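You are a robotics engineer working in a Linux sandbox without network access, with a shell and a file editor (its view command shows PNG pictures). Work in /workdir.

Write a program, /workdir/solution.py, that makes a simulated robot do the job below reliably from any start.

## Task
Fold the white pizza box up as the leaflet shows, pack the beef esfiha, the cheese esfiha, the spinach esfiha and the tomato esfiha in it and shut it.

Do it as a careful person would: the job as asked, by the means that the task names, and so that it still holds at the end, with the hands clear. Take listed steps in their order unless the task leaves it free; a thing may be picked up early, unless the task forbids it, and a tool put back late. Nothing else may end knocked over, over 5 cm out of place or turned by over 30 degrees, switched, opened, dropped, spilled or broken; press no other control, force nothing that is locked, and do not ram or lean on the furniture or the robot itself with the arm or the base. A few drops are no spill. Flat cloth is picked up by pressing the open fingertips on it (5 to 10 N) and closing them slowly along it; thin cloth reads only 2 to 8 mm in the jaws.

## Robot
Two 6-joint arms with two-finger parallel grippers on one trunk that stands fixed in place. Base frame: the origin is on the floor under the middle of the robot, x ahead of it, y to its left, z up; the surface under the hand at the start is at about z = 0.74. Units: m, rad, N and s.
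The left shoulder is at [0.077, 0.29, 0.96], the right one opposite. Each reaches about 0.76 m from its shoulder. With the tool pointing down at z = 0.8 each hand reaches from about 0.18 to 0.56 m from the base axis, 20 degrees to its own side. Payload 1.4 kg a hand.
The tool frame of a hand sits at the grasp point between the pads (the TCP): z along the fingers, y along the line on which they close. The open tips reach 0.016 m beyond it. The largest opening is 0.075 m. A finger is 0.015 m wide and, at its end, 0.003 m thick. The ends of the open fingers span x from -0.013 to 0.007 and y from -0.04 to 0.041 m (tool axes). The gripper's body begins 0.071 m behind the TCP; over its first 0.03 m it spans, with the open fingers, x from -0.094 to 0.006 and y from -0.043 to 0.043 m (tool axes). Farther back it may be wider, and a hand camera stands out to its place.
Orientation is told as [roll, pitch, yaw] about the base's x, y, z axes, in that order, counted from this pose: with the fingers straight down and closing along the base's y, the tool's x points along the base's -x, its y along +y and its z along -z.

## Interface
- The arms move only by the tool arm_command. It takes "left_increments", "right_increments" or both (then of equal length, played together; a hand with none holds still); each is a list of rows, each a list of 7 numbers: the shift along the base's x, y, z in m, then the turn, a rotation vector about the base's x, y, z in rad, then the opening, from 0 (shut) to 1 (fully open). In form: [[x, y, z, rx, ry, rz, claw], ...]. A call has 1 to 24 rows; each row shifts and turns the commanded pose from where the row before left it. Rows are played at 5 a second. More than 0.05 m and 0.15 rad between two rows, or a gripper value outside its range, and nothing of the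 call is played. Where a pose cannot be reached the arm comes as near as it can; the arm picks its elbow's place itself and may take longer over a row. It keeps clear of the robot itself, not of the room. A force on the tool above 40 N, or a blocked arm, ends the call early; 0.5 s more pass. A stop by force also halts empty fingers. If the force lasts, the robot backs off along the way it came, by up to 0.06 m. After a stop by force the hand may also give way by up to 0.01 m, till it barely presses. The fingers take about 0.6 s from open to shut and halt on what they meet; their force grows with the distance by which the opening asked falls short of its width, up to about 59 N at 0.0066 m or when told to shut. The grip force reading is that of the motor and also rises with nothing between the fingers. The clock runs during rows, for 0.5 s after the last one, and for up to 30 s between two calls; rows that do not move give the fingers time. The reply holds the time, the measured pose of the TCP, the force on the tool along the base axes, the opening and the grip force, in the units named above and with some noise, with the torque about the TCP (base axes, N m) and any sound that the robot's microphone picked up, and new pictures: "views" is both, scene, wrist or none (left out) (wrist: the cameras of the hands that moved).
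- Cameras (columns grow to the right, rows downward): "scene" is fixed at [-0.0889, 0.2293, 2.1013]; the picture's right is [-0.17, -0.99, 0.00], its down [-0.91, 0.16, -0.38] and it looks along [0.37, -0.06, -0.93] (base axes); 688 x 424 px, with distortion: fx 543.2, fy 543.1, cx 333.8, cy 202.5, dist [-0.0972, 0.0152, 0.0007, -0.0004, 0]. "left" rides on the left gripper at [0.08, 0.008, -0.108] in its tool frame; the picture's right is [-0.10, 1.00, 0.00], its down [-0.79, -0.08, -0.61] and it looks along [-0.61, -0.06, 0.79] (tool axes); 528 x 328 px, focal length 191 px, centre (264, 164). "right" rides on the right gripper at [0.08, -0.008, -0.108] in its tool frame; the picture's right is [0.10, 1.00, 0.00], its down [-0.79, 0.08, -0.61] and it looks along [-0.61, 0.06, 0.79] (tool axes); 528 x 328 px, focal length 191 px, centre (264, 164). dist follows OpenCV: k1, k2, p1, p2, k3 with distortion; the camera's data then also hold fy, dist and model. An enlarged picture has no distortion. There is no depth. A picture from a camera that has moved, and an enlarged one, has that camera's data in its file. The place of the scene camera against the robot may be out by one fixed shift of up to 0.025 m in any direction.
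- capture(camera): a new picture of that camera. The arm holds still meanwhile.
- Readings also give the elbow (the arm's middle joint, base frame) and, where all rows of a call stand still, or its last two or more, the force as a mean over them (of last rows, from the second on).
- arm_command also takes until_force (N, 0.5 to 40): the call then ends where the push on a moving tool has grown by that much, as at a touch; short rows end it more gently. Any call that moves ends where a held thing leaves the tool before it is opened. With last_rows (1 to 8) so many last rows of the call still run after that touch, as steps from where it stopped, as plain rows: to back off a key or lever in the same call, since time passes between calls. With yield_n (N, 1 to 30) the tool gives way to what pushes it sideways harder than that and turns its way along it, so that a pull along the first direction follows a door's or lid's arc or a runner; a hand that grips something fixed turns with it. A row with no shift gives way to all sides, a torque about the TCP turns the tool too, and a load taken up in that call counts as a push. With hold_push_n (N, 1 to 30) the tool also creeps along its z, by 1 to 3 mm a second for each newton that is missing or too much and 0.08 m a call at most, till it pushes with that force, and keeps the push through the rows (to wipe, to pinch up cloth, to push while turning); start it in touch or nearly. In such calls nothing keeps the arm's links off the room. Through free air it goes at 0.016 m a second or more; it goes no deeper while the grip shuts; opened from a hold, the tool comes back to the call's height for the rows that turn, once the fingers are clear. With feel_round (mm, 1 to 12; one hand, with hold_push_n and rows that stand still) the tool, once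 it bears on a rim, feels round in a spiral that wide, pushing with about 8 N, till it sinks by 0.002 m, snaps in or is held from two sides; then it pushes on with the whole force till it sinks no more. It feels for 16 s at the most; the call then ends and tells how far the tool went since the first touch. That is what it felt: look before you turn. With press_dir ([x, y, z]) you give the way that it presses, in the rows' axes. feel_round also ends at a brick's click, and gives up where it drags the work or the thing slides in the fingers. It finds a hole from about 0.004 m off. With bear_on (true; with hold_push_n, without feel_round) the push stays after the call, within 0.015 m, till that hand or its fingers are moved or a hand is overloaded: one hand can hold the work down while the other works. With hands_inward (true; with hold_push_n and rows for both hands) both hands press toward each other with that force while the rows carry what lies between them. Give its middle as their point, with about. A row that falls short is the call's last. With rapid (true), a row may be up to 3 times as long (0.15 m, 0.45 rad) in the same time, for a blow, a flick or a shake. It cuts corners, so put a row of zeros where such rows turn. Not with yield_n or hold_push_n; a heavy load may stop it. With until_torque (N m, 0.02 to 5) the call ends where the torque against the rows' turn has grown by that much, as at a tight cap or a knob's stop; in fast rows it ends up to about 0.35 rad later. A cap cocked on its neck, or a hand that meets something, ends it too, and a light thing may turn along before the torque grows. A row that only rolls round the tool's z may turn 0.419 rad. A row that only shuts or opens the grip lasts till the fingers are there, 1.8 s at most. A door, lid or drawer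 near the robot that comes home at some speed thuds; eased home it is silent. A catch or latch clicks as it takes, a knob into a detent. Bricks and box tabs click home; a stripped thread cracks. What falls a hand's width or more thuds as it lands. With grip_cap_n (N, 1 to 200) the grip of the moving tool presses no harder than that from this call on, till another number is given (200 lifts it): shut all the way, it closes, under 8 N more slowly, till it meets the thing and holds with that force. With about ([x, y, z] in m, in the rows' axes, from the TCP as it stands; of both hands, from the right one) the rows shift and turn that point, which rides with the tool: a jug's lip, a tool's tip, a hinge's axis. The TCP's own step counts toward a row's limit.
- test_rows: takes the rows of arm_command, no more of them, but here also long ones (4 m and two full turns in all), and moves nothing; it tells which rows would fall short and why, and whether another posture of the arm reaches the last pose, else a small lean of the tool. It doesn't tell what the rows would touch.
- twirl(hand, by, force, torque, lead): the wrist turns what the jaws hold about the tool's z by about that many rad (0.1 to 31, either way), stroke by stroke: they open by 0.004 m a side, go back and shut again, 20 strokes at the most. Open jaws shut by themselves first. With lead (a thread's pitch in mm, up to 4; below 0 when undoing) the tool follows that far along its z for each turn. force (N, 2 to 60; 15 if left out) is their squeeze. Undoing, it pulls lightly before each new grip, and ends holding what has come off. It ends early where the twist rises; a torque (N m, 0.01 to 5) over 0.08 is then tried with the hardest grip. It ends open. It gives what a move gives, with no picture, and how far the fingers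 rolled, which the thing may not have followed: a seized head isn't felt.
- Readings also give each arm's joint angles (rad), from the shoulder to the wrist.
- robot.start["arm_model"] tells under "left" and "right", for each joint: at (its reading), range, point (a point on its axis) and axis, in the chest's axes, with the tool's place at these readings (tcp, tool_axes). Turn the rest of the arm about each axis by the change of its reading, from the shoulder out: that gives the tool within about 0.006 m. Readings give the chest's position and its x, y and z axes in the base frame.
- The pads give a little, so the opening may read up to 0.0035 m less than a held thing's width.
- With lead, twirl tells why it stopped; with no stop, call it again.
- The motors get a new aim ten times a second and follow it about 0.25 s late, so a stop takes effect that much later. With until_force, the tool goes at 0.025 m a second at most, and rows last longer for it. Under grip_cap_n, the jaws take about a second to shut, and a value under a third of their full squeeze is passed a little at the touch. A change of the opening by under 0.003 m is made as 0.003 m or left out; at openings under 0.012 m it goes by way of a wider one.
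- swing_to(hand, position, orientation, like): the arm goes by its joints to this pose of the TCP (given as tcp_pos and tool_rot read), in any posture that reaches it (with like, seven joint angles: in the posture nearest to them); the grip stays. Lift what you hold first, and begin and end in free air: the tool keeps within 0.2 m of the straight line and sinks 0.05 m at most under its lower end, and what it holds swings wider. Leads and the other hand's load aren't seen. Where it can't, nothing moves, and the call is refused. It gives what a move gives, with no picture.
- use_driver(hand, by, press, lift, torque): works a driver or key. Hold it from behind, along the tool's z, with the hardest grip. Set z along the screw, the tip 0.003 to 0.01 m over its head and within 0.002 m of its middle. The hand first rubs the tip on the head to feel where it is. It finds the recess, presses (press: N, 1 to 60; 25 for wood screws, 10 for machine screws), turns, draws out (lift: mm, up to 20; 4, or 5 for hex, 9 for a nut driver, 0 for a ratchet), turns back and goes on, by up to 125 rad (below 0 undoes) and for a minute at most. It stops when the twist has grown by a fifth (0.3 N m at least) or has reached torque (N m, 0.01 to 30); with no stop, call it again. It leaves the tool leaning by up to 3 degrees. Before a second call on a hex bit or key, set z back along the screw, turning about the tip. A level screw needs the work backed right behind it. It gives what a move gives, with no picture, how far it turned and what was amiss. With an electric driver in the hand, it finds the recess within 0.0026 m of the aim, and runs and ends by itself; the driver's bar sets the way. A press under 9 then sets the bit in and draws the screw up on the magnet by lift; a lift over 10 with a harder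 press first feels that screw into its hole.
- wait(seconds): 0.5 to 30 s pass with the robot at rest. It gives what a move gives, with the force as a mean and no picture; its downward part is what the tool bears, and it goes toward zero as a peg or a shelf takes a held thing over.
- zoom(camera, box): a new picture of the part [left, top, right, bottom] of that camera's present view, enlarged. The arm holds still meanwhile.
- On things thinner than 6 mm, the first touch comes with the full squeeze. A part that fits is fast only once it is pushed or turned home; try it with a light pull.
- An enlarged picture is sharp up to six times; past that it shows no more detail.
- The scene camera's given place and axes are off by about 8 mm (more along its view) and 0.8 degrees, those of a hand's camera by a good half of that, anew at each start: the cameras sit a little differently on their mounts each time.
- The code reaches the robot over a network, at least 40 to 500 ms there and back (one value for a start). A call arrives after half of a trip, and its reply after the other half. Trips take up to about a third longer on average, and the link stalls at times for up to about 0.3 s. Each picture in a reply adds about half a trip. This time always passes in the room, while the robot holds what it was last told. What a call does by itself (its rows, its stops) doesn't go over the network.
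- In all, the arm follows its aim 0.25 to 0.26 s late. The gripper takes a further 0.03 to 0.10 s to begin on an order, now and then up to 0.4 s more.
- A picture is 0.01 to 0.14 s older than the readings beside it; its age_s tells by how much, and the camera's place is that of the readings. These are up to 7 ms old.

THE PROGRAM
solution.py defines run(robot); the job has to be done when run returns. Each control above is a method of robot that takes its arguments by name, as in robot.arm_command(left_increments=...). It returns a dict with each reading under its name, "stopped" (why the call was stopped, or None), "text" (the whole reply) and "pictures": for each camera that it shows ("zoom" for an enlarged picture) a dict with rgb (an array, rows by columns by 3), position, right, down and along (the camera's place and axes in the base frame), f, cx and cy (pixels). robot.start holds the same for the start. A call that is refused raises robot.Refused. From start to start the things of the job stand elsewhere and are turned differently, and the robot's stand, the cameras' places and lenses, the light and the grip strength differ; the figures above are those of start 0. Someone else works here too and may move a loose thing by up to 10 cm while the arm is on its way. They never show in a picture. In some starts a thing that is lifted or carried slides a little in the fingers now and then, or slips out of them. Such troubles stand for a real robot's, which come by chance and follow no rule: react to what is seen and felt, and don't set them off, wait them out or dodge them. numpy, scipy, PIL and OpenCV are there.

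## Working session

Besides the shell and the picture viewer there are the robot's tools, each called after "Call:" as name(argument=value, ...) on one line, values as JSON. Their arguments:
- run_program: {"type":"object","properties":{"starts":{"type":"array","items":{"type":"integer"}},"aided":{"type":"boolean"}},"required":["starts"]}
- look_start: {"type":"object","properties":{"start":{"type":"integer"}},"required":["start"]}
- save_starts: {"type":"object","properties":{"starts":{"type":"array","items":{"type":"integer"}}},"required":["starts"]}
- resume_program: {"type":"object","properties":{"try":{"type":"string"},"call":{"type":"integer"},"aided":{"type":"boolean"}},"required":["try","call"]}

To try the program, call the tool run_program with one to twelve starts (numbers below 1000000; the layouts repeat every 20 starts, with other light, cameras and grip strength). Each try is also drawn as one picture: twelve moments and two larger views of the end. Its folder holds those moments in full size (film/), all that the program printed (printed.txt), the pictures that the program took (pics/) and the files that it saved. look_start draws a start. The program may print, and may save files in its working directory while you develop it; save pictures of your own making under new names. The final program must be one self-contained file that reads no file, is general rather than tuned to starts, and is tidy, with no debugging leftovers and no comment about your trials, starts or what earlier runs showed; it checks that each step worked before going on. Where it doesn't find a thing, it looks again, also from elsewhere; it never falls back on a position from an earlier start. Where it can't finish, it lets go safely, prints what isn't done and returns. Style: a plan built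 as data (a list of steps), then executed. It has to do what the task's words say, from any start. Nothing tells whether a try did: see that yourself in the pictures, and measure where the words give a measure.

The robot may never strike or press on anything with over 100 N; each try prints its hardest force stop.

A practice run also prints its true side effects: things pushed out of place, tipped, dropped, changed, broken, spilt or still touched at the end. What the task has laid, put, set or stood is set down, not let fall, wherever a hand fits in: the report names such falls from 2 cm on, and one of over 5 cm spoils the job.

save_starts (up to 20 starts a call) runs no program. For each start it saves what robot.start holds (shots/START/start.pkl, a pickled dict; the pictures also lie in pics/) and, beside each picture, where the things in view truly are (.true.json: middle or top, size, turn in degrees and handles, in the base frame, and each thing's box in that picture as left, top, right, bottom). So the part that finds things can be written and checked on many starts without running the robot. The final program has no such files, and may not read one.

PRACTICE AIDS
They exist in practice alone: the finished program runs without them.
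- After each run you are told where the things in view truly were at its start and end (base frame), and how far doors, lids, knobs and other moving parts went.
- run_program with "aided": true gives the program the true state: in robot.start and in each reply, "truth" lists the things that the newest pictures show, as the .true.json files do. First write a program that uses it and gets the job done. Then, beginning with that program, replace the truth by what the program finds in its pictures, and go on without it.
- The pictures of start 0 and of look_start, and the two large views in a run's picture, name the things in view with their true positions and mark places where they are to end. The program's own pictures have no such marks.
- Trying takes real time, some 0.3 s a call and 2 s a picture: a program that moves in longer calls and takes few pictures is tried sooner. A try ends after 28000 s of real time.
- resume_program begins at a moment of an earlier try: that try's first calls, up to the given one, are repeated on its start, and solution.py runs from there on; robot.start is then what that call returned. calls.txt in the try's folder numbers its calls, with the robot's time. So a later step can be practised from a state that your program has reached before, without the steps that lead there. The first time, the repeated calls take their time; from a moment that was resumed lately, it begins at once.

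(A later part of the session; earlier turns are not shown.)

Call:
run_program(starts=[63,90,72,76,60,65,74,77,78,95,82,89], aided=true)

```text
start 63: the program ran to its end; ended at 1365 s after 643 calls; force stops 0; side effects: none; picture: runs/087_start63/film.png
truly, at the start (base frame, m): white pizza box middle [0.475, 0.131, 0.741], turned -1.0 degrees; beef esfiha middle [0.599, -0.154, 0.752], turned 107.0 degrees; white pizza box inside top [0.475, 0.133, 0.743], turned -1.0 degrees; cheese esfiha middle [0.55, -0.227, 0.752], turned 177.0 degrees; spinach esfiha middle [0.469, -0.193, 0.752], turned -113.0 degrees; tomato esfiha middle [0.42, -0.266, 0.752], turned -43.0 degrees; white pizza box left front ear middle [0.357, 0.011, 0.741], turned to -0.0 degrees (shut 90.0, open 0.0); white pizza box left side middle [0.359, 0.133, 0.741], turned to 0.0 degrees (shut 90.0, open 0.0); white pizza box front wall middle [0.472, 0.01, 0.741], turned to -0.0 degrees (shut 90.0, open 0.0); white pizza box left back ear middle [0.362, 0.254, 0.741], turned to 0.0 degrees (shut 90.0, open 0.0); white pizza box wall top middle [0.472, -0.017, 0.741], turned to -0.0 degrees (shut 90.0, open 0.0); white pizza box inner wall middle [0.471, -0.044, 0.741], turned to 0.0 degrees (shut 90.0, open 0.0); white pizza box back wall middle [0.478, 0.252, 0.741], turned to -0.0 degrees (shut 90.0, open 0.0); white pizza box right front ear middle [0.588, 0.006, 0.741], turned to -0.0 degrees (shut 90.0, open 0.0); white pizza box right side middle [0.591, 0.128, 0.741], turned to 0.0 degrees (shut 90.0, open 0.0); white pizza box left lid wing middle [0.374, 0.373, 0.741], turned to 0.0 degrees (shut 90.0, open 0.0)
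truly, at the end (base frame, m): white pizza box middle [0.361, 0.09, 0.741], turned -2.0 degrees; white pizza box inside top [0.361, 0.092, 0.743], turned -2.0 degrees; white pizza box back wall middle [0.365, 0.187, 0.766], turned to 89.2 degrees (shut 90.0, open 0.0); white pizza box left lid wing middle [0.274, 0.097, 0.767], turned to 91.5 degrees (shut 90.0, open 0.0); white pizza box left side middle [0.269, 0.094, 0.766], turned to 89.4 degrees (shut 90.0, open 0.0); white pizza box lid middle [0.361, 0.096, 0.786], turned to 92.9 degrees (shut 90.0, open 0.0); white pizza box right back ear middle [0.429, 0.18, 0.766], turned to 91.8 degrees (shut 90.0, open 0.0); white pizza box wall top middle [0.357, -0.003, 0.79], turned to 80.4 degrees (shut 90.0, open 0.0); white pizza box right side middle [0.452, 0.086, 0.766], turned to 89.5 degrees (shut 90.0, open 0.0); white pizza box lid flap middle [0.357, 0.004, 0.763], turned to 87.2 degrees (shut 90.0, open 0.0); white pizza box inner wall middle [0.357, 0.001, 0.767], turned to 98.6 degrees (shut 90.0, open 0.0); white pizza box front wall middle [0.357, -0.007, 0.766], turned to 89.5 degrees (shut 90.0, open 0.0); white pizza box right front ear middle [0.419, -0.006, 0.766], turned to 89.6 degrees (shut 90.0, open 0.0); esfiha tray middle [0.51, -0.21, 0.744], turned 107.0 degrees
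truly, parts that move: white pizza box left front ear turns from 90 (shut) to 0 (open) degrees: -0 at the start, -27.9 to 157.5 on the way, 89.6 at the end; white pizza box left side turns from 90 (shut) to 0 (open) degrees: 0 at the start, 0 to 146.7 on the way, 89.4 at the end; white pizza box front wall turns from 90 (shut) to 0 (open) degrees: -0 at the start, -0.1 to 90.8 on the way, 89.5 at the end; white pizza box left back ear turns from 90 (shut) to 0 (open) degrees: 0 at the start, -27.9 to 163.3 on the way, 89.5 at the end; white pizza box wall top turns from 90 (shut) to 0 (open) degrees: -0 at the start, -0.4 to 97.5 on the way, 80.4 at the end; white pizza box inner wall turns from 90 (shut) to 0 (open) degrees: 0 at the start, 0 to 103.6 on the way, 98.6 at the end; white pizza box back wall turns from 90 (shut) to 0 (open) degrees: -0 at the start, -0.6 to 90.5 on the way, 89.2 at the end; white pizza box right front ear turns from 90 (shut) to 0 (open) degrees: -0 at the start, -27.9 to 150.9 on the way, 89.6 at the end
TIME 1667 cpu 158 sim 1364 {'arm_command': 1210, 'wait': 155, 'capture': 70, 'zoom': 2}

start 90: the program ran to its end; ended at 1265 s after 646 calls; force stops 0; side effects: none; picture: runs/087_start90/film.png
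truly, at the start (base frame, m): white pizza box middle [0.51, 0.199, 0.741], turned 18.0 degrees; beef esfiha middle [0.468, -0.176, 0.752], turned -85.0 degrees; white pizza box inside top [0.51, 0.201, 0.743], turned 18.0 degrees; cheese esfiha middle [0.531, -0.115, 0.752], turned -15.0 degrees; spinach esfiha middle [0.604, -0.165, 0.752], turned 55.0 degrees; tomato esfiha middle [0.667, -0.104, 0.752], turned 125.0 degrees; white pizza box left side middle [0.4, 0.164, 0.741], turned to 0.0 degrees (shut 90.0, open 0.0); white pizza box left front ear middle [0.438, 0.047, 0.741], turned to -0.0 degrees (shut 90.0, open 0.0); white pizza box left back ear middle [0.364, 0.278, 0.741], turned to 0.0 degrees (shut 90.0, open 0.0); white pizza box front wall middle [0.547, 0.084, 0.741], turned to -0.0 degrees (shut 90.0, open 0.0); white pizza box back wall middle [0.473, 0.314, 0.741], turned to -0.0 degrees (shut 90.0, open 0.0); white pizza box wall top middle [0.556, 0.058, 0.741], turned to -0.0 degrees (shut 90.0, open 0.0); white pizza box left lid wing middle [0.336, 0.395, 0.741], turned to 0.0 degrees (shut 90.0, open 0.0); white pizza box inner wall middle [0.564, 0.033, 0.741], turned to 0.0 degrees (shut 90.0, open 0.0); white pizza box lid middle [0.438, 0.424, 0.741], turned to 0.0 degrees (shut 90.0, open 0.0); white pizza box right side middle [0.62, 0.235, 0.741], turned to 0.0 degrees (shut 90.0, open 0.0)
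truly, at the end (base frame, m): white pizza box middle [0.409, 0.101, 0.741], turned -1.0 degrees; white pizza box inside top [0.409, 0.103, 0.743], turned -1.0 degrees; white pizza box left back ear middle [0.346, 0.196, 0.766], turned to 89.4 degrees (shut 90.0, open 0.0); white pizza box back wall middle [0.411, 0.199, 0.766], turned to 87.9 degrees (shut 90.0, open 0.0); white pizza box left lid wing middle [0.323, 0.107, 0.767], turned to 92.3 degrees (shut 90.0, open 0.0); white pizza box left side middle [0.317, 0.103, 0.766], turned to 89.5 degrees (shut 90.0, open 0.0); white pizza box lid middle [0.409, 0.108, 0.786], turned to 94.1 degrees (shut 90.0, open 0.0); white pizza box right back ear middle [0.475, 0.193, 0.766], turned to 90.2 degrees (shut 90.0, open 0.0); white pizza box wall top middle [0.408, 0.008, 0.79], turned to 80.5 degrees (shut 90.0, open 0.0); white pizza box right side middle [0.501, 0.1, 0.766], turned to 89.6 degrees (shut 90.0, open 0.0); white pizza box inner wall middle [0.408, 0.012, 0.767], turned to 98.5 degrees (shut 90.0, open 0.0); white pizza box front wall middle [0.408, 0.004, 0.766], turned to 89.5 degrees (shut 90.0, open 0.0); white pizza box right front ear middle [0.47, 0.007, 0.766], turned to 89.6 degrees (shut 90.0, open 0.0)
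truly, parts that move: white pizza box left side turns from 90 (shut) to 0 (open) degrees: 0 at the start, 0 to 145.5 on the way, 89.5 at the end; white pizza box left front ear turns from 90 (shut) to 0 (open) degrees: -0 at the start, -26 to 157.2 on the way, 89.6 at the end; white pizza box left back ear turns from 90 (shut) to 0 (open) degrees: 0 at the start, -26 to 163.7 on the way, 89.4 at the end; white pizza box front wall turns from 90 (shut) to 0 (open) degrees: -0 at the start, -5.3 to 90.9 on the way, 89.5 at the end; white pizza box back wall turns from 90 (shut) to 0 (open) degrees: -0 at the start, -1.9 to 90.5 on the way, 87.9 at the end; white pizza box wall top turns from 90 (shut) to 0 (open) degrees: -0 at the start, -0.3 to 97.6 on the way, 80.5 at the end; white pizza box left lid wing turns from 90 (shut) to 0 (open) degrees: 0 at the start, 0 to 166.6 on the way, 92.3 at the end; white pizza box inner wall turns from 90 (shut) to 0 (open) degrees: 0 at the start, 0 to 108.9 on the way, 98.5 at the end
TIME 1524 cpu 150 sim 1265 {'arm_command': 1098, 'wait': 138, 'capture': 59, 'zoom': 2}

start 72: the program ran to its end; ended at 1915 s after 845 calls; force stops 0; side effects: none; picture: runs/087_start72/film.png
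truly, at the start (base frame, m): white pizza box middle [0.468, 0.239, 0.741], turned 16.0 degrees; beef esfiha middle [0.407, -0.183, 0.752], turned -84.0 degrees; white pizza box inside top [0.467, 0.24, 0.743], turned 16.0 degrees; cheese esfiha middle [0.468, -0.12, 0.752], turned -14.0 degrees; spinach esfiha middle [0.542, -0.169, 0.752], turned 56.0 degrees; tomato esfiha middle [0.604, -0.106, 0.752], turned 126.0 degrees; white pizza box left side middle [0.356, 0.207, 0.741], turned to 0.0 degrees (shut 90.0, open 0.0); white pizza box left front ear middle [0.39, 0.09, 0.741], turned to -0.0 degrees (shut 90.0, open 0.0); white pizza box front wall middle [0.501, 0.122, 0.741], turned to -0.0 degrees (shut 90.0, open 0.0); white pizza box wall top middle [0.508, 0.096, 0.741], turned to -0.0 degrees (shut 90.0, open 0.0); white pizza box left back ear middle [0.324, 0.323, 0.741], turned to 0.0 degrees (shut 90.0, open 0.0); white pizza box inner wall middle [0.515, 0.07, 0.741], turned to 0.0 degrees (shut 90.0, open 0.0); white pizza box back wall middle [0.435, 0.355, 0.741], turned to -0.0 degrees (shut 90.0, open 0.0); white pizza box right side middle [0.579, 0.27, 0.741], turned to 0.0 degrees (shut 90.0, open 0.0); white pizza box right front ear middle [0.612, 0.152, 0.741], turned to -0.0 degrees (shut 90.0, open 0.0); white pizza box left lid wing middle [0.301, 0.441, 0.741], turned to 0.0 degrees (shut 90.0, open 0.0)
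truly, at the end (base frame, m): white pizza box middle [0.362, 0.085, 0.741], turned -1.0 degrees; beef esfiha middle [0.407, -0.184, 0.752], turned -84.0 degrees; white pizza box inside top [0.362, 0.087, 0.743], turned -1.0 degrees; cheese esfiha middle [0.499, -0.126, 0.752], turned -13.0 degrees; spinach esfiha middle [0.542, -0.17, 0.752], turned 56.0 degrees; tomato esfiha middle [0.604, -0.107, 0.752], turned 126.0 degrees; white pizza box left back ear middle [0.298, 0.179, 0.765], turned to 90.0 degrees (shut 90.0, open 0.0); white pizza box lid flap middle [0.365, 0.408, 0.812], turned to 69.9 degrees (shut 90.0, open 0.0); white pizza box left side middle [0.27, 0.086, 0.766], turned to 90.3 degrees (shut 90.0, open 0.0); white pizza box right back ear middle [0.428, 0.178, 0.766], turned to 89.0 degrees (shut 90.0, open 0.0); white pizza box wall top middle [0.361, -0.008, 0.79], turned to 80.1 degrees (shut 90.0, open 0.0); white pizza box back wall middle [0.363, 0.206, 0.743], turned to 4.0 degrees (shut 90.0, open 0.0); white pizza box right side middle [0.453, 0.084, 0.766], turned to 89.1 degrees (shut 90.0, open 0.0); white pizza box inner wall middle [0.361, -0.004, 0.767], turned to 98.9 degrees (shut 90.0, open 0.0); white pizza box left lid wing middle [0.279, 0.317, 0.787], turned to 93.9 degrees (shut 90.0, open 0.0); white pizza box front wall middle [0.361, -0.012, 0.766], turned to 89.5 degrees (shut 90.0, open 0.0)
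truly, parts that move: white pizza box left side turns from 90 (shut) to 0 (open) degrees: 0 at the start, 0 to 146.7 on the way, 90.3 at the end; white pizza box left front ear turns from 90 (shut) to 0 (open) degrees: -0 at the start, -27.9 to 149.7 on the way, 89.6 at the end; white pizza box front wall turns from 90 (shut) to 0 (open) degrees: -0 at the start, -3.1 to 90.9 on the way, 89.5 at the end; white pizza box wall top turns from 90 (shut) to 0 (open) degrees: -0 at the start, -0.5 to 97.2 on the way, 80.1 at the end; white pizza box left back ear turns from 90 (shut) to 0 (open) degrees: 0 at the start, -27.9 to 161.7 on the way, 90 at the end; white pizza box inner wall turns from 90 (shut) to 0 (open) degrees: 0 at the start, 0 to 109.8 on the way, 98.9 at the end; white pizza box back wall turns from 90 (shut) to 0 (open) degrees: -0 at the start, -1.1 to 90.5 on the way, 4 at the end; white pizza box right side turns from 90 (shut) to 0 (open) degrees: 0 at the start, 0 to 139 on the way, 89.1 at the end
While trying to raise the far side wall: no clear way for the hands.
While trying to fold in the flap: the card is not between the fingers.
While trying to fold in the flap: the box is not where it was.
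While trying to fold in the flap: the box is not where it was.
While trying to fold in the flap: the hands cannot get at it.
While trying to fold in the flap: no clear way for the hands.
While trying to fold in the flap: the hands cannot get at it.
While trying to fold in the flap: the hands cannot get at it.
GAVE UP 8 tries to fold in the flap have failed
TIME 2376 cpu 341 sim 1915 {'arm_command': 1645, 'wait': 220, 'capture': 82, 'zoom': 2}

start 76: the program ran to its end; ended at 1156 s after 624 calls; force stops 0; side effects: none; picture: runs/087_start76/film.png
truly, at the start (base frame, m): white pizza box middle [0.456, 0.131, 0.741], turned 23.0 degrees; beef esfiha middle [0.613, -0.131, 0.752], turned 93.0 degrees; white pizza box inside top [0.456, 0.133, 0.743], turned 23.0 degrees; cheese esfiha middle [0.548, -0.19, 0.752], turned 163.0 degrees; spinach esfiha middle [0.477, -0.138, 0.752], turned -127.0 degrees; tomato esfiha middle [0.412, -0.197, 0.752], turned -57.0 degrees; white pizza box left front ear middle [0.397, -0.026, 0.741], turned to -0.0 degrees (shut 90.0, open 0.0); esfiha tray middle [0.512, -0.164, 0.744], turned 93.0 degrees; white pizza box left side middle [0.349, 0.087, 0.741], turned to 0.0 degrees (shut 90.0, open 0.0); white pizza box left back ear middle [0.303, 0.198, 0.741], turned to 0.0 degrees (shut 90.0, open 0.0); white pizza box inner wall middle [0.524, -0.03, 0.741], turned to 0.0 degrees (shut 90.0, open 0.0); white pizza box wall top middle [0.513, -0.005, 0.741], turned to -0.0 degrees (shut 90.0, open 0.0); white pizza box front wall middle [0.503, 0.02, 0.741], turned to -0.0 degrees (shut 90.0, open 0.0); white pizza box back wall middle [0.41, 0.243, 0.741], turned to -0.0 degrees (shut 90.0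, open 0.0); white pizza box left lid wing middle [0.266, 0.311, 0.741], turned to 0.0 degrees (shut 90.0, open 0.0); white pizza box lid middle [0.365, 0.349, 0.741], turned to -0.0 degrees (shut 90.0, open 0.0)
truly, at the end (base frame, m): white pizza box middle [0.363, 0.1, 0.741], turned 0.0 degrees; white pizza box inside top [0.363, 0.102, 0.743], turned 0.0 degrees; white pizza box back wall middle [0.363, 0.197, 0.766], turned to 89.1 degrees (shut 90.0, open 0.0); white pizza box left lid wing middle [0.276, 0.103, 0.767], turned to 89.4 degrees (shut 90.0, open 0.0); white pizza box left side middle [0.271, 0.099, 0.766], turned to 89.5 degrees (shut 90.0, open 0.0); white pizza box lid middle [0.363, 0.106, 0.786], turned to 93.0 degrees (shut 90.0, open 0.0); white pizza box wall top middle [0.364, 0.006, 0.79], turned to 81.0 degrees (shut 90.0, open 0.0); white pizza box right side middle [0.455, 0.1, 0.766], turned to 89.5 degrees (shut 90.0, open 0.0); white pizza box inner wall middle [0.364, 0.01, 0.767], turned to 98.1 degrees (shut 90.0, open 0.0); white pizza box front wall middle [0.364, 0.003, 0.766], turned to 89.5 degrees (shut 90.0, open 0.0); white pizza box right front ear middle [0.426, 0.007, 0.766], turned to 89.6 degrees (shut 90.0, open 0.0); esfiha tray middle [0.512, -0.164, 0.744], turned 93.0 degrees
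truly, parts that move: white pizza box left front ear turns from 90 (shut) to 0 (open) degrees: -0 at the start, -22.7 to 163.6 on the way, 89.6 at the end; white pizza box left side turns from 90 (shut) to 0 (open) degrees: 0 at the start, 0 to 144.3 on the way, 89.5 at the end; white pizza box left back ear turns from 90 (shut) to 0 (open) degrees: 0 at the start, -22.7 to 163.5 on the way, 89.5 at the end; white pizza box inner wall turns from 90 (shut) to 0 (open) degrees: 0 at the start, 0 to 110 on the way, 98.1 at the end; white pizza box wall top turns from 90 (shut) to 0 (open) degrees: -0 at the start, -0.2 to 97.6 on the way, 81 at the end; white pizza box front wall turns from 90 (shut) to 0 (open) degrees: -0 at the start, -0.8 to 90.8 on the way, 89.5 at the end; white pizza box back wall turns from 90 (shut) to 0 (open) degrees: -0 at the start, -0.4 to 90.5 on the way, 89.1 at the end; white pizza box left lid wing turns from 90 (shut) to 0 (open) degrees: 0 at the start, 0 to 162.2 on the way, 89.4 at the end
TIME 1350 cpu 157 sim 1156 {'arm_command': 930, 'wait': 114, 'capture': 47, 'zoom': 2}

start 60: the program ran to its end; ended at 1180 s after 635 calls; force stops 0; side effects: none; picture: runs/087_start60/film.png
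truly, at the start (base frame, m): white pizza box middle [0.376, 0.246, 0.741], turned 3.0 degrees; beef esfiha middle [0.319, -0.226, 0.752], turned -78.0 degrees; white pizza box inside top [0.376, 0.248, 0.743], turned 3.0 degrees; cheese esfiha middle [0.374, -0.156, 0.752], turned -8.0 degrees; spinach esfiha middle [0.452, -0.197, 0.752], turned 62.0 degrees; tomato esfiha middle [0.506, -0.127, 0.752], turned 132.0 degrees; white pizza box left front ear middle [0.266, 0.119, 0.741], turned to -0.0 degrees (shut 90.0, open 0.0); white pizza box front wall middle [0.381, 0.126, 0.741], turned to -0.0 degrees (shut 90.0, open 0.0); white pizza box wall top middle [0.382, 0.098, 0.741], turned to -0.0 degrees (shut 90.0, open 0.0); white pizza box inner wall middle [0.384, 0.071, 0.741], turned to 0.0 degrees (shut 90.0, open 0.0); white pizza box left side middle [0.26, 0.241, 0.741], turned to 0.0 degrees (shut 90.0, open 0.0); esfiha tray middle [0.413, -0.177, 0.744], turned -78.0 degrees; white pizza box right front ear middle [0.497, 0.129, 0.741], turned to -0.0 degrees (shut 90.0, open 0.0); white pizza box right side middle [0.491, 0.251, 0.741], turned to 0.0 degrees (shut 90.0, open 0.0); white pizza box left back ear middle [0.255, 0.361, 0.741], turned to 0.0 degrees (shut 90.0, open 0.0); white pizza box back wall middle [0.37, 0.367, 0.741], turned to -0.0 degrees (shut 90.0, open 0.0)
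truly, at the end (base frame, m): white pizza box middle [0.375, 0.054, 0.741], turned -8.0 degrees; white pizza box left lid wing middle [0.289, 0.069, 0.768], turned to 87.8 degrees (shut 90.0, open 0.0); white pizza box back wall middle [0.389, 0.149, 0.766], turned to 89.8 degrees (shut 90.0, open 0.0); white pizza box left side middle [0.284, 0.067, 0.766], turned to 89.4 degrees (shut 90.0, open 0.0); white pizza box lid middle [0.376, 0.059, 0.786], turned to 92.1 degrees (shut 90.0, open 0.0); white pizza box right back ear middle [0.453, 0.136, 0.766], turned to 92.3 degrees (shut 90.0, open 0.0); white pizza box wall top middle [0.362, -0.039, 0.79], turned to 78.9 degrees (shut 90.0, open 0.0); white pizza box right lid wing middle [0.461, 0.044, 0.768], turned to 93.0 degrees (shut 90.0, open 0.0); white pizza box inner wall middle [0.362, -0.035, 0.767], turned to 100.1 degrees (shut 90.0, open 0.0); white pizza box right side middle [0.466, 0.041, 0.766], turned to 89.5 degrees (shut 90.0, open 0.0); white pizza box front wall middle [0.361, -0.042, 0.766], turned to 89.5 degrees (shut 90.0, open 0.0); esfiha tray middle [0.413, -0.177, 0.744], turned -78.0 degrees
truly, parts that move: white pizza box left front ear turns from 90 (shut) to 0 (open) degrees: -0 at the start, -28 to 160.1 on the way, 89.6 at the end; white pizza box front wall turns from 90 (shut) to 0 (open) degrees: -0 at the start, -1.1 to 90.7 on the way, 89.5 at the end; white pizza box wall top turns from 90 (shut) to 0 (open) degrees: -0 at the start, -0.4 to 97.2 on the way, 78.9 at the end; white pizza box inner wall turns from 90 (shut) to 0 (open) degrees: 0 at the start, 0 to 109.4 on the way, 100.1 at the end; white pizza box left side turns from 90 (shut) to 0 (open) degrees: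 0 at the start, 0 to 146.8 on the way, 89.4 at the end; white pizza box right front ear turns from 90 (shut) to 0 (open) degrees: -0 at the start, -27.9 to 157 on the way, 89.6 at the end; white pizza box right side turns from 90 (shut) to 0 (open) degrees: 0 at the start, 0 to 146.7 on the way, 89.5 at the end; white pizza box left back ear turns from 90 (shut) to 0 (open) degrees: 0 at the start, -27.9 to 160.6 on the way, 89.6 at the end
TIME 1461 cpu 145 sim 1180 {'arm_command': 1058, 'wait': 111, 'capture': 51, 'zoom': 2}

start 65: the program ran to its end; ended at 1501 s after 638 calls; force stops 0; side effects: none; picture: runs/087_start65/film.png
truly, at the start (base frame, m): white pizza box middle [0.507, 0.164, 0.741], turned -1.0 degrees; beef esfiha middle [0.556, -0.124, 0.752], turned 78.0 degrees; white pizza box inside top [0.507, 0.166, 0.743], turned -1.0 degrees; cheese esfiha middle [0.478, -0.165, 0.752], turned 148.0 degrees; spinach esfiha middle [0.423, -0.096, 0.752], turned -142.0 degrees; tomato esfiha middle [0.345, -0.137, 0.752], turned -72.0 degrees; white pizza box left side middle [0.391, 0.166, 0.741], turned to 0.0 degrees (shut 90.0, open 0.0); white pizza box left front ear middle [0.389, 0.044, 0.741], turned to -0.0 degrees (shut 90.0, open 0.0); white pizza box left back ear middle [0.394, 0.286, 0.741], turned to 0.0 degrees (shut 90.0, open 0.0); white pizza box front wall middle [0.505, 0.043, 0.741], turned to -0.0 degrees (shut 90.0, open 0.0); white pizza box wall top middle [0.504, 0.016, 0.741], turned to -0.0 degrees (shut 90.0, open 0.0); white pizza box inner wall middle [0.503, -0.011, 0.741], turned to 0.0 degrees (shut 90.0, open 0.0); white pizza box back wall middle [0.509, 0.285, 0.741], turned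 to -0.0 degrees (shut 90.0, open 0.0); esfiha tray middle [0.451, -0.131, 0.744], turned 78.0 degrees; white pizza box left lid wing middle [0.406, 0.405, 0.741], turned to 0.0 degrees (shut 90.0, open 0.0); white pizza box right side middle [0.623, 0.161, 0.741], turned to 0.0 degrees (shut 90.0, open 0.0)
truly, at the end (base frame, m): white pizza box middle [0.372, 0.099, 0.741], turned -3.0 degrees; white pizza box inside top [0.372, 0.101, 0.743], turned -3.0 degrees; white pizza box left back ear middle [0.313, 0.196, 0.766], turned to 89.6 degrees (shut 90.0, open 0.0); white pizza box back wall middle [0.377, 0.196, 0.766], turned to 87.5 degrees (shut 90.0, open 0.0); white pizza box left lid wing middle [0.286, 0.108, 0.767], turned to 91.6 degrees (shut 90.0, open 0.0); white pizza box left side middle [0.28, 0.104, 0.766], turned to 89.7 degrees (shut 90.0, open 0.0); white pizza box lid middle [0.372, 0.106, 0.786], turned to 94.5 degrees (shut 90.0, open 0.0); white pizza box right back ear middle [0.442, 0.189, 0.766], turned to 89.4 degrees (shut 90.0, open 0.0); white pizza box wall top middle [0.367, 0.006, 0.79], turned to 79.5 degrees (shut 90.0, open 0.0); white pizza box right side middle [0.464, 0.094, 0.766], turned to 89.6 degrees (shut 90.0, open 0.0); white pizza box lid flap middle [0.367, 0.014, 0.763], turned to 85.2 degrees (shut 90.0, open 0.0); white pizza box inner wall middle [0.367, 0.009, 0.767], turned to 99.5 degrees (shut 90.0, open 0.0); white pizza box front wall middle [0.367, 0.002, 0.766], turned to 89.5 degrees (shut 90.0, open 0.0); white pizza box right front ear middle [0.429, 0.002, 0.766], turned to 89.6 degrees (shut 90.0, open 0.0); esfiha tray middle [0.451, -0.131, 0.744], turned 78.0 degrees
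truly, parts that move: white pizza box left side turns from 90 (shut) to 0 (open) degrees: 0 at the start, 0 to 144.6 on the way, 89.7 at the end; white pizza box left front ear turns from 90 (shut) to 0 (open) degrees: -0 at the start, -23.5 to 159.4 on the way, 89.6 at the end; white pizza box left back ear turns from 90 (shut) to 0 (open) degrees: 0 at the start, -23.4 to 162.7 on the way, 89.6 at the end; white pizza box front wall turns from 90 (shut) to 0 (open) degrees: -0 at the start, -1.5 to 90.7 on the way, 89.5 at the end; white pizza box wall top turns from 90 (shut) to 0 (open) degrees: -0 at the start, -0.5 to 97.4 on the way, 79.5 at the end; white pizza box inner wall turns from 90 (shut) to 0 (open) degrees: 0 at the start, 0 to 109.4 on the way, 99.5 at the end; white pizza box back wall turns from 90 (shut) to 0 (open) degrees: -0 at the start, -0.7 to 90.5 on the way, 87.5 at the end; white pizza box left lid wing turns from 90 (shut) to 0 (open) degrees: 0 at the start, 0 to 161.9 on the way, 91.6 at the end
TIME 1709 cpu 149 sim 1500 {'arm_command': 1244, 'wait': 149, 'capture': 87, 'zoom': 3}

start 74: the program ran to its end; ended at 1177 s after 629 calls; force stops 0; side effects: none; picture: runs/087_start74/film.png
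truly, at the start (base frame, m): white pizza box middle [0.42, 0.145, 0.741], turned -15.0 degrees; beef esfiha middle [0.377, -0.262, 0.752], turned -71.0 degrees; white pizza box inside top [0.421, 0.147, 0.743], turned -15.0 degrees; cheese esfiha middle [0.423, -0.187, 0.752], turned -1.0 degrees; spinach esfiha middle [0.506, -0.217, 0.752], turned 69.0 degrees; tomato esfiha middle [0.552, -0.142, 0.752], turned 139.0 degrees; white pizza box left front ear middle [0.276, 0.058, 0.741], turned to -0.0 degrees (shut 90.0, open 0.0); white pizza box front wall middle [0.388, 0.029, 0.741], turned to -0.0 degrees (shut 90.0, open 0.0); white pizza box left side middle [0.309, 0.176, 0.741], turned to 0.0 degrees (shut 90.0, open 0.0); white pizza box wall top middle [0.381, 0.003, 0.741], turned to -0.0 degrees (shut 90.0, open 0.0); white pizza box inner wall middle [0.374, -0.023, 0.741], turned to 0.0 degrees (shut 90.0, open 0.0); esfiha tray middle [0.465, -0.202, 0.744], turned -71.0 degrees; white pizza box right front ear middle [0.499, -0.003, 0.741], turned to -0.0 degrees (shut 90.0, open 0.0); white pizza box left back ear middle [0.341, 0.292, 0.741], turned to 0.0 degrees (shut 90.0, open 0.0); white pizza box right side middle [0.532, 0.115, 0.741], turned to 0.0 degrees (shut 90.0, open 0.0); white pizza box back wall middle [0.452, 0.262, 0.741], turned to -0.0 degrees (shut 90.0, open 0.0)
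truly, at the end (base frame, m): white pizza box middle [0.373, 0.06, 0.741], turned -8.0 degrees; white pizza box inside top [0.373, 0.062, 0.743], turned -8.0 degrees; white pizza box left lid wing middle [0.287, 0.077, 0.767], turned to 88.8 degrees (shut 90.0, open 0.0); white pizza box back wall middle [0.387, 0.156, 0.766], turned to 88.3 degrees (shut 90.0, open 0.0); white pizza box left side middle [0.282, 0.074, 0.766], turned to 89.5 degrees (shut 90.0, open 0.0); white pizza box lid middle [0.374, 0.066, 0.786], turned to 93.8 degrees (shut 90.0, open 0.0); white pizza box right back ear middle [0.45, 0.142, 0.766], turned to 90.7 degrees (shut 90.0, open 0.0); white pizza box wall top middle [0.359, -0.032, 0.79], turned to 79.6 degrees (shut 90.0, open 0.0); white pizza box right lid wing middle [0.458, 0.051, 0.767], turned to 93.4 degrees (shut 90.0, open 0.0); white pizza box inner wall middle [0.36, -0.029, 0.767], turned to 99.4 degrees (shut 90.0, open 0.0); white pizza box right side middle [0.464, 0.047, 0.766], turned to 89.5 degrees (shut 90.0, open 0.0); white pizza box front wall middle [0.359, -0.036, 0.766], turned to 89.5 degrees (shut 90.0, open 0.0); esfiha tray middle [0.465, -0.202, 0.744], turned -71.0 degrees
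truly, parts that move: white pizza box left front ear turns from 90 (shut) to 0 (open) degrees: -0 at the start, -25.8 to 159.3 on the way, 89.6 at the end; white pizza box front wall turns from 90 (shut) to 0 (open) degrees: -0 at the start, -0.9 to 90.9 on the way, 89.5 at the end; white pizza box left side turns from 90 (shut) to 0 (open) degrees: 0 at the start, 0 to 145.2 on the way, 89.5 at the end; white pizza box wall top turns from 90 (shut) to 0 (open) degrees: -0 at the start, -0.3 to 97.3 on the way, 79.6 at the end; white pizza box inner wall turns from 90 (shut) to 0 (open) degrees: 0 at the start, 0 to 109.4 on the way, 99.4 at the end; white pizza box right front ear turns from 90 (shut) to 0 (open) degrees: -0 at the start, -24.1 to 153.4 on the way, 89.6 at the end; white pizza box left back ear turns from 90 (shut) to 0 (open) degrees: 0 at the start, -25.2 to 162.8 on the way, 90 at the end; white pizza box right side turns from 90 (shut) to 0 (open) degrees: 0 at the start, 0 to 144.8 on the way, 89.5 at the end
TIME 1339 cpu 133 sim 1176 {'arm_command': 967, 'wait': 117, 'capture': 51, 'zoom': 2}

start 77: the program ran to its end; ended at 1216 s after 622 calls; force stops 0; side effects: none; picture: runs/087_start77/film.png
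truly, at the start (base frame, m): white pizza box middle [0.381, 0.153, 0.741], turned 14.0 degrees; beef esfiha middle [0.253, -0.211, 0.752], turned -97.0 degrees; white pizza box inside top [0.381, 0.155, 0.743], turned 14.0 degrees; cheese esfiha middle [0.327, -0.163, 0.752], turned -27.0 degrees; spinach esfiha middle [0.388, -0.227, 0.752], turned 43.0 degrees; tomato esfiha middle [0.462, -0.179, 0.752], turned 113.0 degrees; white pizza box left side middle [0.269, 0.125, 0.741], turned to 0.0 degrees (shut 90.0, open 0.0); white pizza box left front ear middle [0.299, 0.006, 0.741], turned to -0.0 degrees (shut 90.0, open 0.0); white pizza box front wall middle [0.41, 0.036, 0.741], turned to -0.0 degrees (shut 90.0, open 0.0); white pizza box left back ear middle [0.24, 0.242, 0.741], turned to 0.0 degrees (shut 90.0, open 0.0); white pizza box back wall middle [0.352, 0.27, 0.741], turned to -0.0 degrees (shut 90.0, open 0.0); white pizza box wall top middle [0.417, 0.009, 0.741], turned to -0.0 degrees (shut 90.0, open 0.0); white pizza box inner wall middle [0.424, -0.017, 0.741], turned to 0.0 degrees (shut 90.0, open 0.0); white pizza box right side middle [0.494, 0.181, 0.741], turned to 0.0 degrees (shut 90.0, open 0.0); esfiha tray middle [0.358, -0.195, 0.744], turned -97.0 degrees; white pizza box right front ear middle [0.523, 0.062, 0.741], turned to -0.0 degrees (shut 90.0, open 0.0)
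truly, at the end (base frame, m): white pizza box middle [0.373, 0.101, 0.741], turned 13.0 degrees; white pizza box inside top [0.372, 0.103, 0.743], turned 13.0 degrees; white pizza box back wall middle [0.35, 0.195, 0.766], turned to 88.9 degrees (shut 90.0, open 0.0); white pizza box left lid wing middle [0.287, 0.084, 0.767], turned to 89.1 degrees (shut 90.0, open 0.0); white pizza box left side middle [0.283, 0.08, 0.766], turned to 89.5 degrees (shut 90.0, open 0.0); white pizza box lid middle [0.371, 0.107, 0.786], turned to 93.0 degrees (shut 90.0, open 0.0); white pizza box wall top middle [0.394, 0.01, 0.79], turned to 81.4 degrees (shut 90.0, open 0.0); white pizza box right side middle [0.462, 0.122, 0.766], turned to 89.5 degrees (shut 90.0, open 0.0); esfiha tray middle [0.358, -0.195, 0.744], turned -97.0 degrees; white pizza box inner wall middle [0.393, 0.014, 0.767], turned to 97.6 degrees (shut 90.0, open 0.0); white pizza box front wall middle [0.395, 0.007, 0.766], turned to 89.5 degrees (shut 90.0, open 0.0)
truly, parts that move: white pizza box left side turns from 90 (shut) to 0 (open) degrees: 0 at the start, 0 to 147 on the way, 89.5 at the end; white pizza box left front ear turns from 90 (shut) to 0 (open) degrees: -0 at the start, -28.9 to 163.7 on the way, 89.6 at the end; white pizza box front wall turns from 90 (shut) to 0 (open) degrees: -0 at the start, -0.1 to 90.7 on the way, 89.5 at the end; white pizza box left back ear turns from 90 (shut) to 0 (open) degrees: 0 at the start, -28.8 to 163.1 on the way, 91.7 at the end; white pizza box back wall turns from 90 (shut) to 0 (open) degrees: -0 at the start, -1.8 to 90.5 on the way, 88.9 at the end; white pizza box wall top turns from 90 (shut) to 0 (open) degrees: -0 at the start, -0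 to 97.3 on the way, 81.4 at the end; white pizza box inner wall turns from 90 (shut) to 0 (open) degrees: 0 at the start, 0 to 99.1 on the way, 97.6 at the end; white pizza box right side turns from 90 (shut) to 0 (open) degrees: 0 at the start, 0 to 146.8 on the way, 89.5 at the end
TIME 1469 cpu 178 sim 1215 {'arm_command': 1010, 'wait': 121, 'capture': 54, 'zoom': 2}

start 78: the program ran to its end; ended at 1251 s after 600 calls; force stops 0; side effects: none; picture: runs/087_start78/film.png
truly, at the start (base frame, m): white pizza box middle [0.421, 0.049, 0.741], turned -6.0 degrees; beef esfiha middle [0.299, -0.26, 0.752], turned -102.0 degrees; white pizza box inside top [0.421, 0.051, 0.743], turned -6.0 degrees; cheese esfiha middle [0.377, -0.219, 0.752], turned -32.0 degrees; spinach esfiha middle [0.433, -0.287, 0.752], turned 38.0 degrees; tomato esfiha middle [0.511, -0.246, 0.752], turned 108.0 degrees; esfiha tray middle [0.405, -0.253, 0.744], turned -102.0 degrees; white pizza box left side middle [0.306, 0.061, 0.741], turned to 0.0 degrees (shut 90.0, open 0.0); white pizza box left front ear middle [0.294, -0.061, 0.741], turned to -0.0 degrees (shut 90.0, open 0.0); white pizza box inner wall middle [0.403, -0.125, 0.741], turned to 0.0 degrees (shut 90.0, open 0.0); white pizza box wall top middle [0.406, -0.098, 0.741], turned to -0.0 degrees (shut 90.0, open 0.0); white pizza box front wall middle [0.409, -0.071, 0.741], turned to -0.0 degrees (shut 90.0, open 0.0); white pizza box left back ear middle [0.318, 0.18, 0.741], turned to 0.0 degrees (shut 90.0, open 0.0); white pizza box back wall middle [0.433, 0.169, 0.741], turned to -0.0 degrees (shut 90.0, open 0.0); white pizza box right front ear middle [0.523, -0.085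, 0.741], turned to -0.0 degrees (shut 90.0, open 0.0); white pizza box right side middle [0.536, 0.037, 0.741], turned to 0.0 degrees (shut 90.0, open 0.0)
truly, at the end (base frame, m): white pizza box middle [0.365, 0.06, 0.741], turned -9.0 degrees; white pizza box inside top [0.365, 0.062, 0.743], turned -9.0 degrees; white pizza box left lid wing middle [0.279, 0.077, 0.767], turned to 88.6 degrees (shut 90.0, open 0.0); white pizza box back wall middle [0.379, 0.156, 0.766], turned to 89.1 degrees (shut 90.0, open 0.0); white pizza box left side middle [0.274, 0.075, 0.766], turned to 89.5 degrees (shut 90.0, open 0.0); white pizza box lid middle [0.365, 0.066, 0.786], turned to 93.0 degrees (shut 90.0, open 0.0); white pizza box wall top middle [0.35, -0.032, 0.79], turned to 80.2 degrees (shut 90.0, open 0.0); white pizza box inner wall middle [0.351, -0.028, 0.767], turned to 98.8 degrees (shut 90.0, open 0.0); white pizza box right side middle [0.455, 0.046, 0.766], turned to 89.5 degrees (shut 90.0, open 0.0); white pizza box front wall middle [0.35, -0.035, 0.766], turned to 89.5 degrees (shut 90.0, open 0.0); esfiha tray middle [0.405, -0.253, 0.744], turned -102.0 degrees; white pizza box right front ear middle [0.412, -0.042, 0.766], turned to 89.6 degrees (shut 90.0, open 0.0)
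truly, parts that move: white pizza box left side turns from 90 (shut) to 0 (open) degrees: 0 at the start, 0 to 146.7 on the way, 89.5 at the end; white pizza box left front ear turns from 90 (shut) to 0 (open) degrees: -0 at the start, -27.9 to 157.7 on the way, 89.6 at the end; white pizza box inner wall turns from 90 (shut) to 0 (open) degrees: 0 at the start, 0 to 109.2 on the way, 98.8 at the end; white pizza box wall top turns from 90 (shut) to 0 (open) degrees: -0 at the start, -0.4 to 97.4 on the way, 80.2 at the end; white pizza box front wall turns from 90 (shut) to 0 (open) degrees: -0 at the start, -2.8 to 90.7 on the way, 89.5 at the end; white pizza box left back ear turns from 90 (shut) to 0 (open) degrees: 0 at the start, -27.9 to 163.2 on the way, 90 at the end; white pizza box back wall turns from 90 (shut) to 0 (open) degrees: -0 at the start, -0.4 to 90.5 on the way, 89.1 at the end; white pizza box right front ear turns from 90 (shut) to 0 (open) degrees: -0 at the start, -27.9 to 155 on the way, 89.6 at the end
TIME 1482 cpu 146 sim 1251 {'arm_command': 1056, 'wait': 124, 'capture': 58, 'zoom': 2}

start 95: the program ran to its end; ended at 1201 s after 610 calls; force stops 0; side effects: none; picture: runs/087_start95/film.png
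truly, at the start (base frame, m): white pizza box middle [0.414, 0.112, 0.741], turned -13.0 degrees; beef esfiha middle [0.56, -0.2, 0.752], turned 90.0 degrees; white pizza box inside top [0.415, 0.114, 0.743], turned -13.0 degrees; cheese esfiha middle [0.492, -0.257, 0.752], turned 160.0 degrees; spinach esfiha middle [0.424, -0.201, 0.752], turned -130.0 degrees; tomato esfiha middle [0.356, -0.258, 0.752], turned -60.0 degrees; white pizza box left side middle [0.302, 0.138, 0.741], turned to 0.0 degrees (shut 90.0, open 0.0); white pizza box left front ear middle [0.275, 0.019, 0.741], turned to -0.0 degrees (shut 90.0, open 0.0); white pizza box front wall middle [0.387, -0.005, 0.741], turned to -0.0 degrees (shut 90.0, open 0.0); esfiha tray middle [0.458, -0.229, 0.744], turned 90.0 degrees; white pizza box wall top middle [0.381, -0.032, 0.741], turned to -0.0 degrees (shut 90.0, open 0.0); white pizza box inner wall middle [0.375, -0.058, 0.741], turned to 0.0 degrees (shut 90.0, open 0.0); white pizza box left back ear middle [0.329, 0.255, 0.741], turned to 0.0 degrees (shut 90.0, open 0.0); white pizza box back wall middle [0.441, 0.23, 0.741], turned to -0.0 degrees (shut 90.0, open 0.0); white pizza box right side middle [0.527, 0.086, 0.741], turned to 0.0 degrees (shut 90.0, open 0.0); white pizza box right front ear middle [0.5, -0.033, 0.741], turned to -0.0 degrees (shut 90.0, open 0.0)
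truly, at the end (base frame, m): white pizza box middle [0.373, 0.055, 0.741], turned -8.0 degrees; white pizza box inside top [0.373, 0.057, 0.743], turned -8.0 degrees; white pizza box left lid wing middle [0.286, 0.07, 0.767], turned to 88.8 degrees (shut 90.0, open 0.0); white pizza box left side middle [0.282, 0.067, 0.766], turned to 89.5 degrees (shut 90.0, open 0.0); white pizza box back wall middle [0.385, 0.151, 0.766], turned to 88.9 degrees (shut 90.0, open 0.0); white pizza box lid middle [0.373, 0.061, 0.786], turned to 93.1 degrees (shut 90.0, open 0.0); white pizza box right back ear middle [0.449, 0.138, 0.766], turned to 91.5 degrees (shut 90.0, open 0.0); white pizza box wall top middle [0.36, -0.038, 0.79], turned to 81.9 degrees (shut 90.0, open 0.0); white pizza box inner wall middle [0.361, -0.034, 0.767], turned to 97.2 degrees (shut 90.0, open 0.0); white pizza box right side middle [0.463, 0.043, 0.766], turned to 89.5 degrees (shut 90.0, open 0.0); white pizza box front wall middle [0.36, -0.041, 0.766], turned to 89.5 degrees (shut 90.0, open 0.0); esfiha tray middle [0.458, -0.229, 0.744], turned 91.0 degrees
truly, parts that move: white pizza box left side turns from 90 (shut) to 0 (open) degrees: 0 at the start, 0 to 147.1 on the way, 89.5 at the end; white pizza box left front ear turns from 90 (shut) to 0 (open) degrees: -0 at the start, -29.3 to 155.8 on the way, 89.6 at the end; white pizza box front wall turns from 90 (shut) to 0 (open) degrees: -0 at the start, -5.1 to 90.9 on the way, 89.5 at the end; white pizza box wall top turns from 90 (shut) to 0 (open) degrees: -0 at the start, -0.1 to 97.2 on the way, 81.9 at the end; white pizza box inner wall turns from 90 (shut) to 0 (open) degrees: 0 at the start, 0 to 109.4 on the way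, 97.2 at the end; white pizza box left back ear turns from 90 (shut) to 0 (open) degrees: 0 at the start, -29.2 to 162.5 on the way, 91.1 at the end; white pizza box back wall turns from 90 (shut) to 0 (open) degrees: -0 at the start, -2.2 to 90.5 on the way, 88.9 at the end; white pizza box right side turns from 90 (shut) to 0 (open) degrees: 0 at the start, 0 to 144.6 on the way, 89.5 at the end
TIME 1411 cpu 139 sim 1200 {'arm_command': 1005, 'wait': 124, 'capture': 55, 'zoom': 2}

start 82: the program ran to its end; ended at 1356 s after 663 calls; force stops 0; side effects: none; picture: runs/087_start82/film.png
truly, at the start (base frame, m): white pizza box middle [0.276, 0.16, 0.741], turned 9.0 degrees; beef esfiha middle [0.431, -0.145, 0.752], turned 109.0 degrees; white pizza box inside top [0.276, 0.161, 0.743], turned 9.0 degrees; cheese esfiha middle [0.385, -0.22, 0.752], turned 179.0 degrees; spinach esfiha middle [0.302, -0.19, 0.752], turned -111.0 degrees; tomato esfiha middle [0.256, -0.265, 0.752], turned -41.0 degrees; white pizza box front wall middle [0.296, 0.041, 0.741], turned to -0.0 degrees (shut 90.0, open 0.0); white pizza box wall top middle [0.3, 0.014, 0.741], turned to -0.0 degrees (shut 90.0, open 0.0); white pizza box inner wall middle [0.305, -0.013, 0.741], turned to 0.0 degrees (shut 90.0, open 0.0); white pizza box right front ear middle [0.41, 0.058, 0.741], turned to -0.0 degrees (shut 90.0, open 0.0); white pizza box right side middle [0.39, 0.179, 0.741], turned to 0.0 degrees (shut 90.0, open 0.0); white pizza box left front ear middle [0.182, 0.02, 0.741], turned to -0.0 degrees (shut 90.0, open 0.0); white pizza box left side middle [0.162, 0.141, 0.741], turned to 0.0 degrees (shut 90.0, open 0.0); esfiha tray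 middle [0.344, -0.205, 0.744], turned 109.0 degrees; white pizza box back wall middle [0.256, 0.279, 0.741], turned to -0.0 degrees (shut 90.0, open 0.0); white pizza box right back ear middle [0.37, 0.297, 0.741], turned to 0.0 degrees (shut 90.0, open 0.0)
truly, at the end (base frame, m): white pizza box middle [0.357, 0.059, 0.741], turned -9.0 degrees; white pizza box inside top [0.357, 0.061, 0.743], turned -9.0 degrees; white pizza box left lid wing middle [0.271, 0.076, 0.77], turned to 89.9 degrees (shut 90.0, open 0.0); white pizza box back wall middle [0.371, 0.156, 0.766], turned to 87.6 degrees (shut 90.0, open 0.0); white pizza box lid middle [0.358, 0.066, 0.789], turned to 92.8 degrees (shut 90.0, open 0.0); white pizza box left side middle [0.266, 0.073, 0.766], turned to 89.5 degrees (shut 90.0, open 0.0); white pizza box wall top middle [0.343, -0.033, 0.79], turned to 81.0 degrees (shut 90.0, open 0.0); white pizza box lid flap middle [0.344, -0.025, 0.768], turned to 86.9 degrees (shut 90.0, open 0.0); white pizza box inner wall middle [0.343, -0.029, 0.767], turned to 98.1 degrees (shut 90.0, open 0.0); white pizza box right side middle [0.447, 0.046, 0.766], turned to 89.5 degrees (shut 90.0, open 0.0); white pizza box front wall middle [0.342, -0.036, 0.766], turned to 89.5 degrees (shut 90.0, open 0.0); esfiha tray middle [0.343, -0.205, 0.744], turned 109.0 degrees; pizza box leaflet middle [0.646, -0.038, 0.873], turned -92.0 degrees
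truly, parts that move: white pizza box front wall turns from 90 (shut) to 0 (open) degrees: -0 at the start, -3.2 to 90.6 on the way, 89.5 at the end; white pizza box wall top turns from 90 (shut) to 0 (open) degrees: -0 at the start, -0.3 to 97.6 on the way, 81 at the end; white pizza box inner wall turns from 90 (shut) to 0 (open) degrees: 0 at the start, 0 to 109.3 on the way, 98.1 at the end; white pizza box right front ear turns from 90 (shut) to 0 (open) degrees: -0 at the start, -28 to 155.4 on the way, 89.6 at the end; white pizza box right side turns from 90 (shut) to 0 (open) degrees: 0 at the start, 0 to 146.8 on the way, 89.5 at the end; white pizza box left front ear turns from 90 (shut) to 0 (open) degrees: -0 at the start, -31.3 to 159.5 on the way, 89.6 at the end; white pizza box left side turns from 90 (shut) to 0 (open) degrees: 0 at the start, 0 to 147.5 on the way, 89.5 at the end; white pizza box back wall turns from 90 (shut) to 0 (open) degrees: -0 at the start, -0.5 to 90.5 on the way, 87.6 at the end
TIME 1610 cpu 169 sim 1355 {'arm_command': 1146, 'wait': 133, 'capture': 66, 'zoom': 2}

start 89: the program ran to its end; ended at 1235 s after 645 calls; force stops 0; side effects: none; picture: runs/087_start89/film.png
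truly, at the start (base frame, m): white pizza box middle [0.387, 0.103, 0.741], turned -14.0 degrees; beef esfiha middle [0.379, -0.26, 0.752], turned -77.0 degrees; white pizza box inside top [0.387, 0.105, 0.743], turned -14.0 degrees; cheese esfiha middle [0.433, -0.19, 0.752], turned -7.0 degrees; spinach esfiha middle [0.512, -0.229, 0.752], turned 63.0 degrees; tomato esfiha middle [0.565, -0.159, 0.752], turned 133.0 degrees; white pizza box left front ear middle [0.245, 0.012, 0.741], turned to -0.0 degrees (shut 90.0, open 0.0); white pizza box left side middle [0.275, 0.131, 0.741], turned to 0.0 degrees (shut 90.0, open 0.0); white pizza box front wall middle [0.358, -0.014, 0.741], turned to -0.0 degrees (shut 90.0, open 0.0); white pizza box wall top middle [0.351, -0.041, 0.741], turned to -0.0 degrees (shut 90.0, open 0.0); white pizza box inner wall middle [0.345, -0.067, 0.741], turned to 0.0 degrees (shut 90.0, open 0.0); esfiha tray middle [0.472, -0.209, 0.744], turned -77.0 degrees; white pizza box left back ear middle [0.304, 0.248, 0.741], turned to 0.0 degrees (shut 90.0, open 0.0); white pizza box back wall middle [0.416, 0.22, 0.741], turned to -0.0 degrees (shut 90.0, open 0.0); white pizza box right front ear middle [0.47, -0.043, 0.741], turned to -0.0 degrees (shut 90.0, open 0.0); white pizza box right side middle [0.499, 0.075, 0.741], turned to 0.0 degrees (shut 90.0, open 0.0)
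truly, at the end (base frame, m): white pizza box middle [0.38, 0.054, 0.741], turned -8.0 degrees; white pizza box inside top [0.38, 0.055, 0.743], turned -8.0 degrees; white pizza box left lid wing middle [0.294, 0.069, 0.77], turned to 90.0 degrees (shut 90.0, open 0.0); white pizza box back wall middle [0.393, 0.15, 0.766], turned to 87.4 degrees (shut 90.0, open 0.0); white pizza box lid middle [0.381, 0.061, 0.789], turned to 93.0 degrees (shut 90.0, open 0.0); white pizza box left side middle [0.289, 0.066, 0.766], turned to 89.4 degrees (shut 90.0, open 0.0); white pizza box wall top middle [0.367, -0.039, 0.79], turned to 81.0 degrees (shut 90.0, open 0.0); white pizza box lid flap middle [0.368, -0.031, 0.768], turned to 86.7 degrees (shut 90.0, open 0.0); white pizza box inner wall middle [0.368, -0.035, 0.767], turned to 98.1 degrees (shut 90.0, open 0.0); white pizza box right side middle [0.471, 0.041, 0.766], turned to 89.5 degrees (shut 90.0, open 0.0); white pizza box front wall middle [0.367, -0.042, 0.766], turned to 89.5 degrees (shut 90.0, open 0.0); esfiha tray middle [0.472, -0.21, 0.744], turned -77.0 degrees
truly, parts that move: white pizza box left front ear turns from 90 (shut) to 0 (open) degrees: -0 at the start, -27.9 to 159.3 on the way, 89.6 at the end; white pizza box left side turns from 90 (shut) to 0 (open) degrees: 0 at the start, 0 to 146.6 on the way, 89.4 at the end; white pizza box front wall turns from 90 (shut) to 0 (open) degrees: -0 at the start, -0.8 to 90.9 on the way, 89.5 at the end; white pizza box wall top turns from 90 (shut) to 0 (open) degrees: -0 at the start, -0.3 to 97.7 on the way, 81 at the end; white pizza box inner wall turns from 90 (shut) to 0 (open) degrees: 0 at the start, 0 to 109.6 on the way, 98.1 at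 the end; white pizza box left back ear turns from 90 (shut) to 0 (open) degrees: 0 at the start, -27.9 to 163 on the way, 89.6 at the end; white pizza box back wall turns from 90 (shut) to 0 (open) degrees: -0 at the start, -1.9 to 90.5 on the way, 87.4 at the end; white pizza box right front ear turns from 90 (shut) to 0 (open) degrees: -0 at the start, -25.1 to 153.4 on the way, 89.6 at the end
TIME 1384 cpu 139 sim 1235 {'arm_command': 994, 'wait': 120, 'capture': 55, 'zoom': 2}
```

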